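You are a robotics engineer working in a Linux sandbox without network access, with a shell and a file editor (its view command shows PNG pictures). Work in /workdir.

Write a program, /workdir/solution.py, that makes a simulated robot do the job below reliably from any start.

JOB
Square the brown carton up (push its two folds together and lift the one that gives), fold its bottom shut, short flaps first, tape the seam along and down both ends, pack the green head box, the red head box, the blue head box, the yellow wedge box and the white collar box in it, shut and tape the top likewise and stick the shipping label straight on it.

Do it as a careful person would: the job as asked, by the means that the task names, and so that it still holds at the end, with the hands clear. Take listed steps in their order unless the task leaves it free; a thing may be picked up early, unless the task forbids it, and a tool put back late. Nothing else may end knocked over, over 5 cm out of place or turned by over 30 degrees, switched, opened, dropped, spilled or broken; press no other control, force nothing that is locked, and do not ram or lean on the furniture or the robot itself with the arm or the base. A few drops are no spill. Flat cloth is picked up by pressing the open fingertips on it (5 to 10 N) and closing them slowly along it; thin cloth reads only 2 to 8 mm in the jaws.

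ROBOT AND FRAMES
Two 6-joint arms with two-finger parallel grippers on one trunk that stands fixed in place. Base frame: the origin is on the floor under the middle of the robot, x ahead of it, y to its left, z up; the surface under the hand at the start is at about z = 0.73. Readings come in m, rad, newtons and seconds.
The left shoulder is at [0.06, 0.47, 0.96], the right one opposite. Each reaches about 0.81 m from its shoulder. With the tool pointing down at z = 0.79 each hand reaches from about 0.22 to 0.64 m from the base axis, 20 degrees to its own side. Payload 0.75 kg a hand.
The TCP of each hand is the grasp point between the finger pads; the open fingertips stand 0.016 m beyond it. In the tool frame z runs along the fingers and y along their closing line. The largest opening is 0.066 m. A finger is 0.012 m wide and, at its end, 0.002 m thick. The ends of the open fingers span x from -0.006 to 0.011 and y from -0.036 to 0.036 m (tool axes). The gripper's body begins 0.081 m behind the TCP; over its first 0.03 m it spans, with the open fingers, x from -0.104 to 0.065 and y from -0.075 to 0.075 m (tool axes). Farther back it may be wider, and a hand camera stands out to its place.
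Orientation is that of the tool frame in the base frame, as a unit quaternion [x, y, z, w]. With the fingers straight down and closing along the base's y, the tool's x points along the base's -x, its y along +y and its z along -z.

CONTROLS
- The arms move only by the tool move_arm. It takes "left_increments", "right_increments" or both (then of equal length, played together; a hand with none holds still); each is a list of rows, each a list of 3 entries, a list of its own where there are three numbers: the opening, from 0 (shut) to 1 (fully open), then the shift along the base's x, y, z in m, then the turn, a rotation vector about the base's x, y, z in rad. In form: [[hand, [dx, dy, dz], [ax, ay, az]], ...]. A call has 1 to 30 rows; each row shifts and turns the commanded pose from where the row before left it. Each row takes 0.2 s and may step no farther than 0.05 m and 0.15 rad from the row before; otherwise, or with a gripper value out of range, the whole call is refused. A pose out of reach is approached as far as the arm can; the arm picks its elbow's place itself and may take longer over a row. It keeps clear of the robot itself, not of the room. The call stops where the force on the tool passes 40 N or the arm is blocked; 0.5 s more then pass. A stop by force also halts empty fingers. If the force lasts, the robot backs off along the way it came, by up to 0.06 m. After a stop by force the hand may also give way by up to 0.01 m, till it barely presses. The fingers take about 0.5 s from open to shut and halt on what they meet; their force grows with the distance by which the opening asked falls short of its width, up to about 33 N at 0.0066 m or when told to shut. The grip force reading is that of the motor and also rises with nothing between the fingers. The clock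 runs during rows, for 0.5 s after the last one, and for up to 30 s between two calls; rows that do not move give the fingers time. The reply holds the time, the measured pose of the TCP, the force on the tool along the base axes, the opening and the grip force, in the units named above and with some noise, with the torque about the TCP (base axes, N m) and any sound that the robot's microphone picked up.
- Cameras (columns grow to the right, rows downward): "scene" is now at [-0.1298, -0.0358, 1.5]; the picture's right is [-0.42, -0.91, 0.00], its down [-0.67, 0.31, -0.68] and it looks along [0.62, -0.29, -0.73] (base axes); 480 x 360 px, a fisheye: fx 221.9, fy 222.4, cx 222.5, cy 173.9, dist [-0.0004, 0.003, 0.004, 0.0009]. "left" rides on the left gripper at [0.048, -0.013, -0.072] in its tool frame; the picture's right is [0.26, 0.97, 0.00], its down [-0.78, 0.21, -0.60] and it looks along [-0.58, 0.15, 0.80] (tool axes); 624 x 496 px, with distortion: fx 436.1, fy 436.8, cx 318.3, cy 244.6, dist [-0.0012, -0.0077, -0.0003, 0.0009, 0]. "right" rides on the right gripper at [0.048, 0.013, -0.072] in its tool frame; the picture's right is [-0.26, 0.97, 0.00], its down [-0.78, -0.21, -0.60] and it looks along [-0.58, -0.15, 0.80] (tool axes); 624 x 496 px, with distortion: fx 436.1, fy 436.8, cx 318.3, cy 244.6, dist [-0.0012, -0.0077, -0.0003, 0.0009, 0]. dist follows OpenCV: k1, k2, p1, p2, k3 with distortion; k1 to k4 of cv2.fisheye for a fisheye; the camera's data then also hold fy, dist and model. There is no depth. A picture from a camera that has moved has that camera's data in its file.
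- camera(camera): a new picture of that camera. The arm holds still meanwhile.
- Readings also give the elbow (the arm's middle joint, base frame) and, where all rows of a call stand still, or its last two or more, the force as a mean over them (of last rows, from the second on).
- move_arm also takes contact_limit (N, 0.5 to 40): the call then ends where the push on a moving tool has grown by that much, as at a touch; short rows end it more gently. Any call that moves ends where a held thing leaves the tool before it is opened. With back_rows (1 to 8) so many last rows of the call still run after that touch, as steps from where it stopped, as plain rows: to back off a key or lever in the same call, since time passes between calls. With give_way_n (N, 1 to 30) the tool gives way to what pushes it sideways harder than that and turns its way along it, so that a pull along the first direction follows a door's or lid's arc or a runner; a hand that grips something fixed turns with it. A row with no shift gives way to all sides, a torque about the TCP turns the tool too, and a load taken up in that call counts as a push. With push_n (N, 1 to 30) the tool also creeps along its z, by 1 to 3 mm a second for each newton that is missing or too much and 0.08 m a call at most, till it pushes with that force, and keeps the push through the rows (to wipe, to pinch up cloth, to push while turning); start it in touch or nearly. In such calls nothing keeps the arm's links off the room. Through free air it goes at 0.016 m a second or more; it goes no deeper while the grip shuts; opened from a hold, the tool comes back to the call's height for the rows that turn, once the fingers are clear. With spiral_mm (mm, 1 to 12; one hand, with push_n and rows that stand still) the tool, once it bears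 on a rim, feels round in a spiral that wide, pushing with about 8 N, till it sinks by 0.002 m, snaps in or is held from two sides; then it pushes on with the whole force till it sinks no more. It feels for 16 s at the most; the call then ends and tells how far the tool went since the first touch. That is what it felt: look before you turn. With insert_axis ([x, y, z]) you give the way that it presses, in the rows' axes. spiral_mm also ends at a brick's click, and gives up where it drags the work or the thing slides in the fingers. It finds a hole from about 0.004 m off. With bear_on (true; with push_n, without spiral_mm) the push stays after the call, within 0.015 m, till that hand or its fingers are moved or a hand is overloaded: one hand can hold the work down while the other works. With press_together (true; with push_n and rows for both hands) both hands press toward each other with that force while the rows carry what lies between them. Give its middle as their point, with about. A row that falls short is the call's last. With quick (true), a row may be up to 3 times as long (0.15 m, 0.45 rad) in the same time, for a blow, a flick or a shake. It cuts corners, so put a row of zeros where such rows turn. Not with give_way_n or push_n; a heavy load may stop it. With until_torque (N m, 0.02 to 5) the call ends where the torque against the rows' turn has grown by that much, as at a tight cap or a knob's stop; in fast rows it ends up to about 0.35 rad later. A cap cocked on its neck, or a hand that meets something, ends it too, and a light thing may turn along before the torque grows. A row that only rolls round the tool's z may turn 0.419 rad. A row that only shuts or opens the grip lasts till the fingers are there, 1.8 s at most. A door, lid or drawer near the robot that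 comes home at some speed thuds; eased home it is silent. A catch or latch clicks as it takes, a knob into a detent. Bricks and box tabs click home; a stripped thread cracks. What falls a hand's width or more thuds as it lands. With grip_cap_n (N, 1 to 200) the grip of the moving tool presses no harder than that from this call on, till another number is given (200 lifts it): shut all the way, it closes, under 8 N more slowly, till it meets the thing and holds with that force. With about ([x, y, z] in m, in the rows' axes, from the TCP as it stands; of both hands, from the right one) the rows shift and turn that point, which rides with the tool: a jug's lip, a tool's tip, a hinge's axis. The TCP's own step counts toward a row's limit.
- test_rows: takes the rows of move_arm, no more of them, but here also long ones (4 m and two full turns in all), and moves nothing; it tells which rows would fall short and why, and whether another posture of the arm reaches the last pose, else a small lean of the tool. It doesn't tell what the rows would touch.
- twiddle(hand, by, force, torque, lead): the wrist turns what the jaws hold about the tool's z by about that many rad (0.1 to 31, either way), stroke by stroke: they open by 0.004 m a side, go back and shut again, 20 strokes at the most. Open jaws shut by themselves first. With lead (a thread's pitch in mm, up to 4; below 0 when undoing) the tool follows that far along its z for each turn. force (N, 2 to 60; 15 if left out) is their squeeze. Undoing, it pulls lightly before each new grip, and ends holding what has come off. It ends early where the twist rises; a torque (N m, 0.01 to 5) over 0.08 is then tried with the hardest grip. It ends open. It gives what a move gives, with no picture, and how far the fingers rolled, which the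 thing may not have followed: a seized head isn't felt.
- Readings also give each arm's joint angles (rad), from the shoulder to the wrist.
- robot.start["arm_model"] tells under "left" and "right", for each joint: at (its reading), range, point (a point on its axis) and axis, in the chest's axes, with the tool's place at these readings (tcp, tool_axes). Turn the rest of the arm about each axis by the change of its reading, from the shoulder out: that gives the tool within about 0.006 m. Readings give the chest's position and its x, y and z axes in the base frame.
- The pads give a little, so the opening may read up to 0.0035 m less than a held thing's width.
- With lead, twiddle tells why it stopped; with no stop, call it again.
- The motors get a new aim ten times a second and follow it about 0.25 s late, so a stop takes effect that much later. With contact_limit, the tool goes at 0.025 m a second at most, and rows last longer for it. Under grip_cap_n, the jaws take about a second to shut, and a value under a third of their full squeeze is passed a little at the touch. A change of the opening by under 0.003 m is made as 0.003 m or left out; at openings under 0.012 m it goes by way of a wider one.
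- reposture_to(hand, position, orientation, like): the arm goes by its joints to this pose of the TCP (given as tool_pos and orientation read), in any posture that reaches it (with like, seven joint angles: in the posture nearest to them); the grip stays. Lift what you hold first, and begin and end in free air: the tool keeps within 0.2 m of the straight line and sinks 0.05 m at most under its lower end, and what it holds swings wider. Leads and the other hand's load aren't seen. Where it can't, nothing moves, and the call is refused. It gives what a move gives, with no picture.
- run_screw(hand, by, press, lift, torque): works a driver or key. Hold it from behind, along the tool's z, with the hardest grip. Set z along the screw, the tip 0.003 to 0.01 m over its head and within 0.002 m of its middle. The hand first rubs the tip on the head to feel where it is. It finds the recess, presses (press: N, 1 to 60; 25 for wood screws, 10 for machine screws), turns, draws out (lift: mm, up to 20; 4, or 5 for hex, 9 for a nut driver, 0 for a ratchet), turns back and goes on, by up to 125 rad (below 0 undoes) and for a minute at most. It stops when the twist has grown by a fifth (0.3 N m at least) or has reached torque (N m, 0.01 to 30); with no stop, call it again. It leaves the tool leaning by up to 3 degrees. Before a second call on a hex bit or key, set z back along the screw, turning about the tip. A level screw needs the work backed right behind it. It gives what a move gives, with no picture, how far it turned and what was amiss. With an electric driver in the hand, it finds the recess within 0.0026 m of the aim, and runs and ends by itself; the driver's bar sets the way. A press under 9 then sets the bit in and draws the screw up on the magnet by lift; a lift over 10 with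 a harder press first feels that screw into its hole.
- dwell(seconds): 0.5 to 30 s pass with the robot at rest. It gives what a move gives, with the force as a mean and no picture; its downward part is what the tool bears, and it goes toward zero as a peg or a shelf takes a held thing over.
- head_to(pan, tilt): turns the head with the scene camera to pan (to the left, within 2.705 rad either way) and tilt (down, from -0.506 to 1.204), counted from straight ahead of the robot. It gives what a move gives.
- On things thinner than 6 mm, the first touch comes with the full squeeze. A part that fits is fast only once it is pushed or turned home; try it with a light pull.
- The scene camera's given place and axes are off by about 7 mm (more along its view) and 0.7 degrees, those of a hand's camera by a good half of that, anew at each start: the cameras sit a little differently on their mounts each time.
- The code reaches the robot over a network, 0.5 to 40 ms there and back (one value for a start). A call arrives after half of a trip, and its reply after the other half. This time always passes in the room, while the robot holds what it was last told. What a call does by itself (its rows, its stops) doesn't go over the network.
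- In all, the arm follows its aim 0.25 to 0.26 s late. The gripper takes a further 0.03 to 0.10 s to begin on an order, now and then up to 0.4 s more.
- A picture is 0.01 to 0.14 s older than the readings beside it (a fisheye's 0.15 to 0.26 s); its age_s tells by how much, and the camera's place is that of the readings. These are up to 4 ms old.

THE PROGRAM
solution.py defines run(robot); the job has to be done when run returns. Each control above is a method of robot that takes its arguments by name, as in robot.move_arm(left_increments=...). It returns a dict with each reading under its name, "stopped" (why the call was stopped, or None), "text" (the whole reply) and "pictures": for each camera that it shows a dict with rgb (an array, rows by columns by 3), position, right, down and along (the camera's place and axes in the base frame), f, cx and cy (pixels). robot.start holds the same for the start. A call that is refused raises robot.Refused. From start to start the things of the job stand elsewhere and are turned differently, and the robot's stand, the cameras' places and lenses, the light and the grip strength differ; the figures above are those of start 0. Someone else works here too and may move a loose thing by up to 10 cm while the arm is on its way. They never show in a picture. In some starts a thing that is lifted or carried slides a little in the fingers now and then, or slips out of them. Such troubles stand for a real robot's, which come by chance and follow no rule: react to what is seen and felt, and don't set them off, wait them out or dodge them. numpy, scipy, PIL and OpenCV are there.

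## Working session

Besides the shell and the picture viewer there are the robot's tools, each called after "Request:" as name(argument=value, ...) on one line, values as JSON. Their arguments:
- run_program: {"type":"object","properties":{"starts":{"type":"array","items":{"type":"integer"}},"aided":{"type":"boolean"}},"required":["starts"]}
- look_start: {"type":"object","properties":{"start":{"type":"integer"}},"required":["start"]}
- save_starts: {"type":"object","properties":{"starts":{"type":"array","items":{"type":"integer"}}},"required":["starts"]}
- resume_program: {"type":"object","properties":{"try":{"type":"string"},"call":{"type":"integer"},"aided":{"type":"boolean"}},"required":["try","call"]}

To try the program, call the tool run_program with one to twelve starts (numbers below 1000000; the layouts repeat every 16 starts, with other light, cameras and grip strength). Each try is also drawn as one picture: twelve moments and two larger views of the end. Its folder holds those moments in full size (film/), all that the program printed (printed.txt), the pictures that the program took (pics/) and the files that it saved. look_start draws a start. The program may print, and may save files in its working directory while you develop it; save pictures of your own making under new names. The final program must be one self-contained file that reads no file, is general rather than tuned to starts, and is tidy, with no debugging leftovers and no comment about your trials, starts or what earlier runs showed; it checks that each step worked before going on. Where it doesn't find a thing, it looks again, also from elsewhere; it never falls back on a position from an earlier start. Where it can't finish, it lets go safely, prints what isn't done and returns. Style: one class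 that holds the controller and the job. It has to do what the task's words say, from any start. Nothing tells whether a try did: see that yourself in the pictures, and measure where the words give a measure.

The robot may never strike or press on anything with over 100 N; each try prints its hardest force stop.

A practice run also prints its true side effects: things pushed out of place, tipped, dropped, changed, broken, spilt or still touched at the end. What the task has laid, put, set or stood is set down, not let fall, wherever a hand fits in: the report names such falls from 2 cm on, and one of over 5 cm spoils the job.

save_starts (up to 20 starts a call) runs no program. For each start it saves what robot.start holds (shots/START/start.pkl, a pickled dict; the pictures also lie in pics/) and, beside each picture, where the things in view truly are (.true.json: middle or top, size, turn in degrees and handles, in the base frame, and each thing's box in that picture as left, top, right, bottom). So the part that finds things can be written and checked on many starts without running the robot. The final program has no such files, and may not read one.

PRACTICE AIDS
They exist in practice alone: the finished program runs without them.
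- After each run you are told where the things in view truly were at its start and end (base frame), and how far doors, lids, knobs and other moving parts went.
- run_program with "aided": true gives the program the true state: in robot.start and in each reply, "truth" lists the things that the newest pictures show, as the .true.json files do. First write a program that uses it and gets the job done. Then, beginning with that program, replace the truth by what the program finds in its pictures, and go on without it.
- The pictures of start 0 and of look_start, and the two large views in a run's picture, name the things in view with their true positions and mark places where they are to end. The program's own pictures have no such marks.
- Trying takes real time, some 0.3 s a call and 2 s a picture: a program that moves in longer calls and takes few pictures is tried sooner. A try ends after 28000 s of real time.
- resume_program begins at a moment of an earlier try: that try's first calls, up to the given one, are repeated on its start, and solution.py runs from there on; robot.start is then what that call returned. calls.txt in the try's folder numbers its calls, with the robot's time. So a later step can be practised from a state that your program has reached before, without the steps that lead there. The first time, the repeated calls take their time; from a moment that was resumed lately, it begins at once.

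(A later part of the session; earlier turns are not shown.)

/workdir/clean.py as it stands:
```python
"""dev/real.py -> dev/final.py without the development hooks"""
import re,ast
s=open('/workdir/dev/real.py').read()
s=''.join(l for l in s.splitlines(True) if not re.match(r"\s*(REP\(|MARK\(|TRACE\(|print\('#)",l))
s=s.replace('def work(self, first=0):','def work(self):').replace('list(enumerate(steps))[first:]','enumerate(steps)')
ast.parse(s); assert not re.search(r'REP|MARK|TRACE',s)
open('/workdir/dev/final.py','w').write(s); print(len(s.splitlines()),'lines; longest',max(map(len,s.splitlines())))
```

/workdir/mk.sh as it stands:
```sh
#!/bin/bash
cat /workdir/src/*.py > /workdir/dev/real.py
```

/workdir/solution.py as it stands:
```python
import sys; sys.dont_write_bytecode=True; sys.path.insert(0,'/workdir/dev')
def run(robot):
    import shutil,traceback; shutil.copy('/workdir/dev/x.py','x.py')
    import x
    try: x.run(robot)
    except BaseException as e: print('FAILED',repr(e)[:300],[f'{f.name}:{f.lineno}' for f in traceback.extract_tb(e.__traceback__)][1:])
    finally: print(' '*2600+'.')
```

```bash
cd /workdir && cat src/00_head.py src/40_ctrl.py
```

```text
"""Squares, tapes, packs and labels a carton with two arms.

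Poses are 4 x 4 matrices in the base frame. Lengths are in metres, forces in newtons, joint angles in
radians and all other angles in degrees.
"""
import math
from functools import partial
from itertools import product, takewhile

import cv2
import numpy as np
from scipy.ndimage import map_coordinates
from scipy.spatial.transform import Rotation

X, Y, UP = np.eye(3)
HANDS = ('left', 'right')
OTHER = {'left': 'right', 'right': 'left'}
SIDE = {'left': 1, 'right': -1}

# The arms.
SHOULDER = {hand: np.array([.06, .47 * SIDE[hand], .96]) for hand in HANDS}
UPPER_ARM, FOREARM, TOOL, ELBOW_BEND = .3059, .3, .1997, .1957
LIMITS = np.array([[-3.054, 3.054], [-1.815, 1.2217], [.035, 3.106],
                   [-3.054, 3.054], [-1.8326, 2.199], [-3.054, 3.054]])
SERVO_GIVE = 1 / np.array([75., 260., 150., 38., 95., 40.])  # rad per N m, seen by the motors
LINK_GIVE = np.array([0, .0002, .0005, .006, .005, 0])  # rad per N m, unseen by the motors
DROOP = np.array([0, .0027, .0028, .01, .01, 0])  # rad per N m of the arm's own weight
STICTION = np.array([.003, .003, .002, .003, .003, .004])  # rad
LOADED_STICTION = np.array([0, .0009, .0015, 0, 0, 0])  # rad per N m of the arm's own weight
STRIDE = np.array([1, 1, .8, .45, .45, .3])  # how much of the arm each joint swings
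JAW = .066
TIP = np.array([.0035, 0, .017])
LENS = {hand: (np.array([.048, -.013 * SIDE[hand], -.072]), np.array([-.58, .15 * SIDE[hand], .8]))
        for hand in HANDS}
FINGER_BALLS = np.array([[.0035, .002, .011, .006], [.002, .006, -.005, .01],
                         [0, .011, -.025, .015], [-.003, .016, -.05, .02]])
PALM_BALLS = np.array(
    [[x, y, -.095, .022] for x in (-.02, .01) for y in (-.055, -.028, 0, .028, .055)]
    + [[-.085, 0, -.108, .034], [-.05, 0, -.12, .025], [.05, .013, -.08, .018], [.05, -.013, -.08, .018],
       [0, 0, -.135, .04], [0, 0, -.17, .04], [0, 0, -.2, .045]])

# The things.
TABLE = .73
LENGTH, WIDTH, HEIGHT, FLAP, BOARD = .22, .15, .096, .076, .0035
SPRUNG_BACK = 53  # where a long flap stays once it has been creased
BOXES = {'green': (.092, .03, .03), 'red': (.098, .033, .033), 'blue': (.104, .035, .035),
         'yellow': (.07, .04, .03), 'white': (.08, .045, .028)}
BOX_WEIGHTS = {'green': 3., 'red': 4., 'blue': 5., 'yellow': 1., 'white': 1.}
LABEL, FEEDER = (.114, .076), (.118, .12, .075)
GUN_HEIGHT = .029  # of its handle's middle as it lies; the gun's x runs from there to its nose
ROLLER = np.array([.231, -.0326, 0])
ROLL = np.array([.1285, .0265, 0])


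class CartonPacker:
    """Controls both arms and does the job."""

    def __init__(self, robot):
        self.robot, self.reply = robot, robot.start
        self.offsets = {hand: np.zeros(6) for hand in HANDS}
        self.mounts = {camera: np.zeros(6) for camera in (*HANDS, 'scene')}
        self.mats = {}
        self.grip = dict.fromkeys(HANDS, 1.)
        self.held = dict.fromkeys(HANDS)  # a thing's name and how it is gripped
        self.load = {hand: np.zeros((0, 4)) for hand in HANDS}  # balls round what is held, in tool axes
        self.weight = {hand: (TIP, 0.) for hand in HANDS}
        self.contact = dict.fromkeys(HANDS, TIP)
        self.push = {hand: np.zeros(3) for hand in HANDS}
        self.trim = {hand: np.zeros(6) for hand in HANDS}
        self.drift = {hand: np.zeros(6) for hand in HANDS}  # the way each joint turned last, from -1 to 1
        self.sent = {hand: self.reading(hand) for hand in HANDS}
        self.goal = {hand: self.tool(hand) for hand in HANDS}
        self.unsure = set(HANDS)  # hands whose commanded pose is not exactly known
        self.bending = {}  # for a hand at a flap: its poses by the flap's angle, the first angle and the present one
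        self.sounds = ''
        self.in_hand = GUN_HELD  # the gun in the right tool's axes
        self.gun_home, self.stance = None, 'plate'
        self.taped = np.zeros(6, bool)  # for each stretch of the seam that faces up
        self.seat = None  # of the label on the carton, once it lies there
        self.places = {}  # of the things that lie on the table
        self.sizes = dict(BOXES)  # as the boxes lie
        self.packed = []
        self.table_edge = 0.  # on the left
        self.headroom = .09  # kept above the table on the way
        self.lying, self.corner, self.upper, self.lower = True, 2., np.zeros(4), np.zeros(4)  # of the carton

    # Readings.

    def reading(self, hand):
        return pose(self.reply[hand + '_tool_pos'], Rotation.from_quat(self.reply[hand + '_orientation']).as_matrix())

    def joints(self, hand):
        return np.delete(np.array(self.reply[hand + '_joint angles']), 2)

    def width(self, hand):
        return self.reply[hand + '_width']

    def torques(self, hand, q, push):
        """What the joints bear from a push and from the weight that is held."""
        tool, points, axes = chain(hand, q)
        middle, weight = self.weight[hand]
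        loads = ((self.contact[hand], push), (middle, UP * weight))
        return sum((np.cross(apply(tool, point) - points, force) * axes).sum(1) for point, force in loads)

    def error(self, hand, q):
        """How far each joint truly is from its reading."""
        return self.offsets[hand] + LINK_GIVE * (gravity(hand, q) - self.torques(hand, q, self.push[hand]))

    def tool(self, hand):
        q = self.joints(hand)
        return forward(hand, q + self.error(hand, q)) @ inverse(forward(hand, q)) @ self.reading(hand)

    def order(self, hand, q, push=0 * UP):
        """The joint angles to ask for so that the joints truly come to q."""
        weight, load = gravity(hand, q), self.torques(hand, q, push)
        friction = (STICTION + LOADED_STICTION * np.abs(weight)) * self.drift[hand]
        return q - self.offsets[hand] + (SERVO_GIVE + LINK_GIVE) * load - (DROOP + LINK_GIVE) * weight + friction

    def note_turn(self, hand, turn):
        self.drift[hand] = np.clip(self.drift[hand] + turn / .004, -1, 1)

    def posture(self, hand, frame, near=None):
        near = self.joints(hand) if near is None else near
        q = solve(hand, frame, near)
        return near if q is None else q

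    def miss(self, hand):
        return difference(self.tool(hand), self.goal[hand])

    def balls(self, hand):
        return np.vstack([hand_balls(max(self.width(hand), self.grip[hand] * JAW)), self.load[hand]])

    # Motion.

    def play(self, rows, **options):
        """Sends one call of rows per hand; returns why it ended early, if it did."""
        before = {hand: self.reading(hand) for hand in rows}
        self.reply = self.robot.move_arm(**{hand + '_increments': r for hand, r in rows.items()}, **options)
        self.sounds += self.reply.get('heard', '') + ' '
        why = self.reply['stopped'] or next((key for key in self.reply if 'out of reach' in key), None)
        if why or 'push_n' in options:
            self.unsure |= set(HANDS if why else rows)
        halted = HANDS if self.reply['stopped'] and 'contact_limit' not in options else rows if why else ()
        for hand in halted:
            if "row's line" in why and hand in rows:
                whole = np.sum([np.r_[shift, turn] for _, shift, turn in rows[hand]], axis=0)
                share = whole[:3] @ (self.reading(hand) - before[hand])[:3, 3] / (whole[:3] @ whole[:3])
                self.sent[hand] = moved(self.sent[hand], whole * (share - 1))
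            else:
                self.sent[hand] = self.reading(hand)
            self.push[hand], self.trim[hand], self.goal[hand] = np.zeros(3), np.zeros(6), self.tool(hand)
        return why

    def row(self, hand, target):
        step = difference(self.sent[hand], target)
        step[:3] *= min(1, .0499 / (np.linalg.norm(step[:3]) + 1e-9))
        step[3:] *= min(1, .149 / (np.linalg.norm(step[3:]) + 1e-9))
        self.sent[hand] = moved(self.sent[hand], step)
        return [self.grip[hand], step[:3].tolist(), step[3:].tolist()]

    def move(self, paths, speed=.15, turn=.5, push=None, wait=0, **options):
        """Moves hands together along straight lines through a pose or as many poses each.

        push gives the force with which each hand is to bear on its contact, at the end or at each pose.
        """
        paths = {hand: [self.goal[hand], *np.reshape(path, (-1, 4, 4))] for hand, path in paths.items()}
        count = len(next(iter(paths.values()))) - 1
        forces = {hand: np.vstack([self.push[hand], np.broadcast_to((push or {}).get(hand, 0.), (count, 3))])
                  for hand in paths}
        costs = np.full(count, 1e-6)
        for hand, path in paths.items():
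            steps = np.array([difference(a, b) for a, b in zip(path, path[1:])])
            costs = np.max([costs, np.linalg.norm(steps[:, :3], axis=1) / (.2 * speed),
                            np.linalg.norm(steps[:, 3:], axis=1) / (.2 * turn),
                            np.linalg.norm(np.diff(forces[hand], axis=0), axis=1) / 3], axis=0)
        total = np.r_[0, np.cumsum(costs)]
        shares = np.interp(np.linspace(0, total[-1], math.ceil(total[-1]) + 1)[1:], total, np.arange(count + 1))
        shares = np.r_[shares, [count] * wait]
        for first in range(0, len(shares), 30):
            rows = {hand: [] for hand in paths}
            for hand, path in paths.items():
                q = self.posture(hand, self.goal[hand])
                for share in shares[first:first + 30]:
                    k = min(int(share), count - 1)
                    goal = self.goal[hand] = blend(path[k], path[k + 1], share - k)
                    self.push[hand] = forces[hand][k] + (share - k) * (forces[hand][k + 1] - forces[hand][k])
                    q, before = self.posture(hand, goal, q), q
                    self.note_turn(hand, q - before)
                    target = forward(hand, self.order(hand, q, self.push[hand])) @ inverse(forward(hand, q)) @ goal
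                    rows[hand].append(self.row(hand, moved(target, self.trim[hand])))
            why = self.play(rows, **options)
            if why:
                return why
        return None

    def glide(self, paths, **options):
        """A move that has to run to its end."""
        why = self.move(paths, **options)
        require(not why, f'a move was cut short ({why})')

    def settle(self, *hands, within=.002, tries=3):
        """Makes up for what the joints' friction leaves of a move."""
        for _ in range(tries):
            off = [hand for hand in hands if np.linalg.norm(self.miss(hand)[:3]) > within]
            if not off:
                return
            for hand in off:
                self.note_turn(hand, self.posture(hand, self.goal[hand]) - self.posture(hand, self.tool(hand)))
                self.trim[hand] = self.trim[hand] + .75 * self.miss(hand)
            self.glide({hand: self.goal[hand] for hand in off}, push=dict(self.push))

    def touch(self, hand, expected, way=-UP, doubt=.007, force=4):
        """Moves slowly on till the hand meets something near a pose; returns by how much it went beyond that pose."""
        for _ in range(3):
            met = self.move({hand: shifted(expected, way * (doubt + .012))}, speed=.02, contact_limit=force)
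            beyond = way @ (self.tool(hand) - expected)[:3, 3]
            if not met or beyond > -doubt:
                break
        return np.clip(beyond, -doubt, doubt)

    def jaws(self, hand, opening, rows=4, **options):
        self.grip[hand] = min(opening / JAW, 1.)
        return self.move({hand: self.goal[hand]}, push=dict(self.push), wait=rows, **options)

    def gap_function(self, hand, obstacles):
        """The distance of that arm, by its joint angles, from the obstacles and the other arm."""
        other, balls = OTHER[hand], self.balls(hand)
        others, sizes = arm_balls(other, self.joints(other) + self.offsets[other], self.balls(other))

        def gap(q):
            points, radii = arm_balls(hand, q, balls)
            between = np.linalg.norm(points[:, None] - others, axis=2) - radii[:, None] - sizes
            return min((distances(points, obstacles) - radii).min(), between.min() - .01,
                       clearance(hand, q - self.offsets[hand], self.grip[hand] * JAW, BODY) - BODY_ROOM / 2)
        return gap

    def ease(self, hand, poses, obstacles=(), opening=0., bend=1, room=0., push=None):
        """How well a hand can pass through poses; below 0 it is short of reach or of room."""
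        q, worst = solve(hand, poses[0], bend=bend), 1.
        for frame in poses:
            q = None if q is None else solve(hand, frame, q)
            if q is None:
                return -1.
            asked = q - self.offsets[hand] if push is None else self.order(hand, q, push)
            worst = min(worst, margin(asked) - .06, asked[4] * bend - .25)
            if worst > -.1:
                worst = min(worst, 30 * (clearance(hand, asked, opening, BODY) - BODY_ROOM))
            if obstacles and worst > 0:
                worst = min(worst, 30 * (clearance(hand, q, opening, obstacles) - room))
        return worst

    def go(self, hand, goal, room=.025, speed=.22, bend=1):
        """Takes a hand to a pose by its joints, round everything that is known."""
        end = solve(hand, goal, bend=bend)
        require(margin(end) > 0, f'the {hand} hand cannot reach {goal[:3, 3].round(2)}')
        self.push[hand], self.trim[hand] = np.zeros(3), np.zeros(6)
        begin = self.posture(hand, self.sent[hand])
        if hand in self.unsure:
            self.reposture(hand, begin)
        obstacles = [*self.obstacles(), region((-1, -2, 0), (2, 2, TABLE + self.headroom))]
        way = plan(2 * begin - self.order(hand, begin), end, self.gap_function(hand, obstacles), room)
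        require(way, f'there is no free way for the {hand} hand')
        self.note_turn(hand, way[-1] - way[-2])
        way = [begin] + [self.order(hand, q) for q in way[1:]]
        rows = []
        for a, b in zip(way, way[1:]):
            if a[4] * b[4] < 0:  # a straight wrist is crossed by its pitch alone
                straight, side = a + (b - a) * a[4] / (a[4] - b[4]), np.eye(6)[4] * np.sign(a[4]) * .15
                self.send(hand, rows + self.joint_rows(hand, a, straight + side, speed))
                rows, a = [], straight - side
                self.reposture(hand, a)
            rows += self.joint_rows(hand, a, b, speed)
        self.goal[hand] = goal
        self.send(hand, rows)

    def reposture(self, hand, q):
        frame = self.sent[hand] = forward(hand, q)
        self.unsure.discard(hand)
        self.reply = self.robot.reposture_to(hand=hand, position=frame[:3, 3].tolist(), like=np.insert(q, 2, 0).tolist(),
                                             orientation=Rotation.from_matrix(frame[:3, :3]).as_quat().tolist())

    def joint_rows(self, hand, a, b, speed):
        frames = [forward(hand, q) for q in np.linspace(a, b, 21)]
        steps = np.array([difference(p, q) for p, q in zip(frames, frames[1:])]) * 20
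        count = max(np.abs(b - a).max() / .2, np.linalg.norm(steps[:, :3], axis=1).max() / (.2 * speed),
                    np.linalg.norm(steps[:, 3:], axis=1).max() / .13)
        return [self.row(hand, forward(hand, q)) for q in np.linspace(a, b, int(count) + 2)[1:]]

    def send(self, hand, rows):
        """Plays rows, starting each call gently, as a jerk reads like a knock."""
        for first in range(0, len(rows), 29):
            (grip, *step), *rest = rows[first:first + 29]
            why = self.play({hand: [[grip, *np.multiply(step, share).tolist()] for share in (.35, .65)] + rest})
            require(not why, f'the {hand} hand was stopped on its way ({why})')
```

```bash
cd /workdir && ./mk.sh && python3 dev/dr.py | tail -5 && python3 clean.py && cp dev/final.py solution.py && python3 -m pyflakes solution.py 2>&1 | head
```

```text
#nudge left [-0.77  0.13 -0.63] 11
#took [True, True, True, True, True, True] [True, True, True] False
#way right 0 -90 -0.034 1.0
#gap 77 -14 ['lay_label:2169', 'take_label:2151']
#gun [0. 0. 0.] 0
2325 lines; longest 134
python3.13: No module named pyflakes
```

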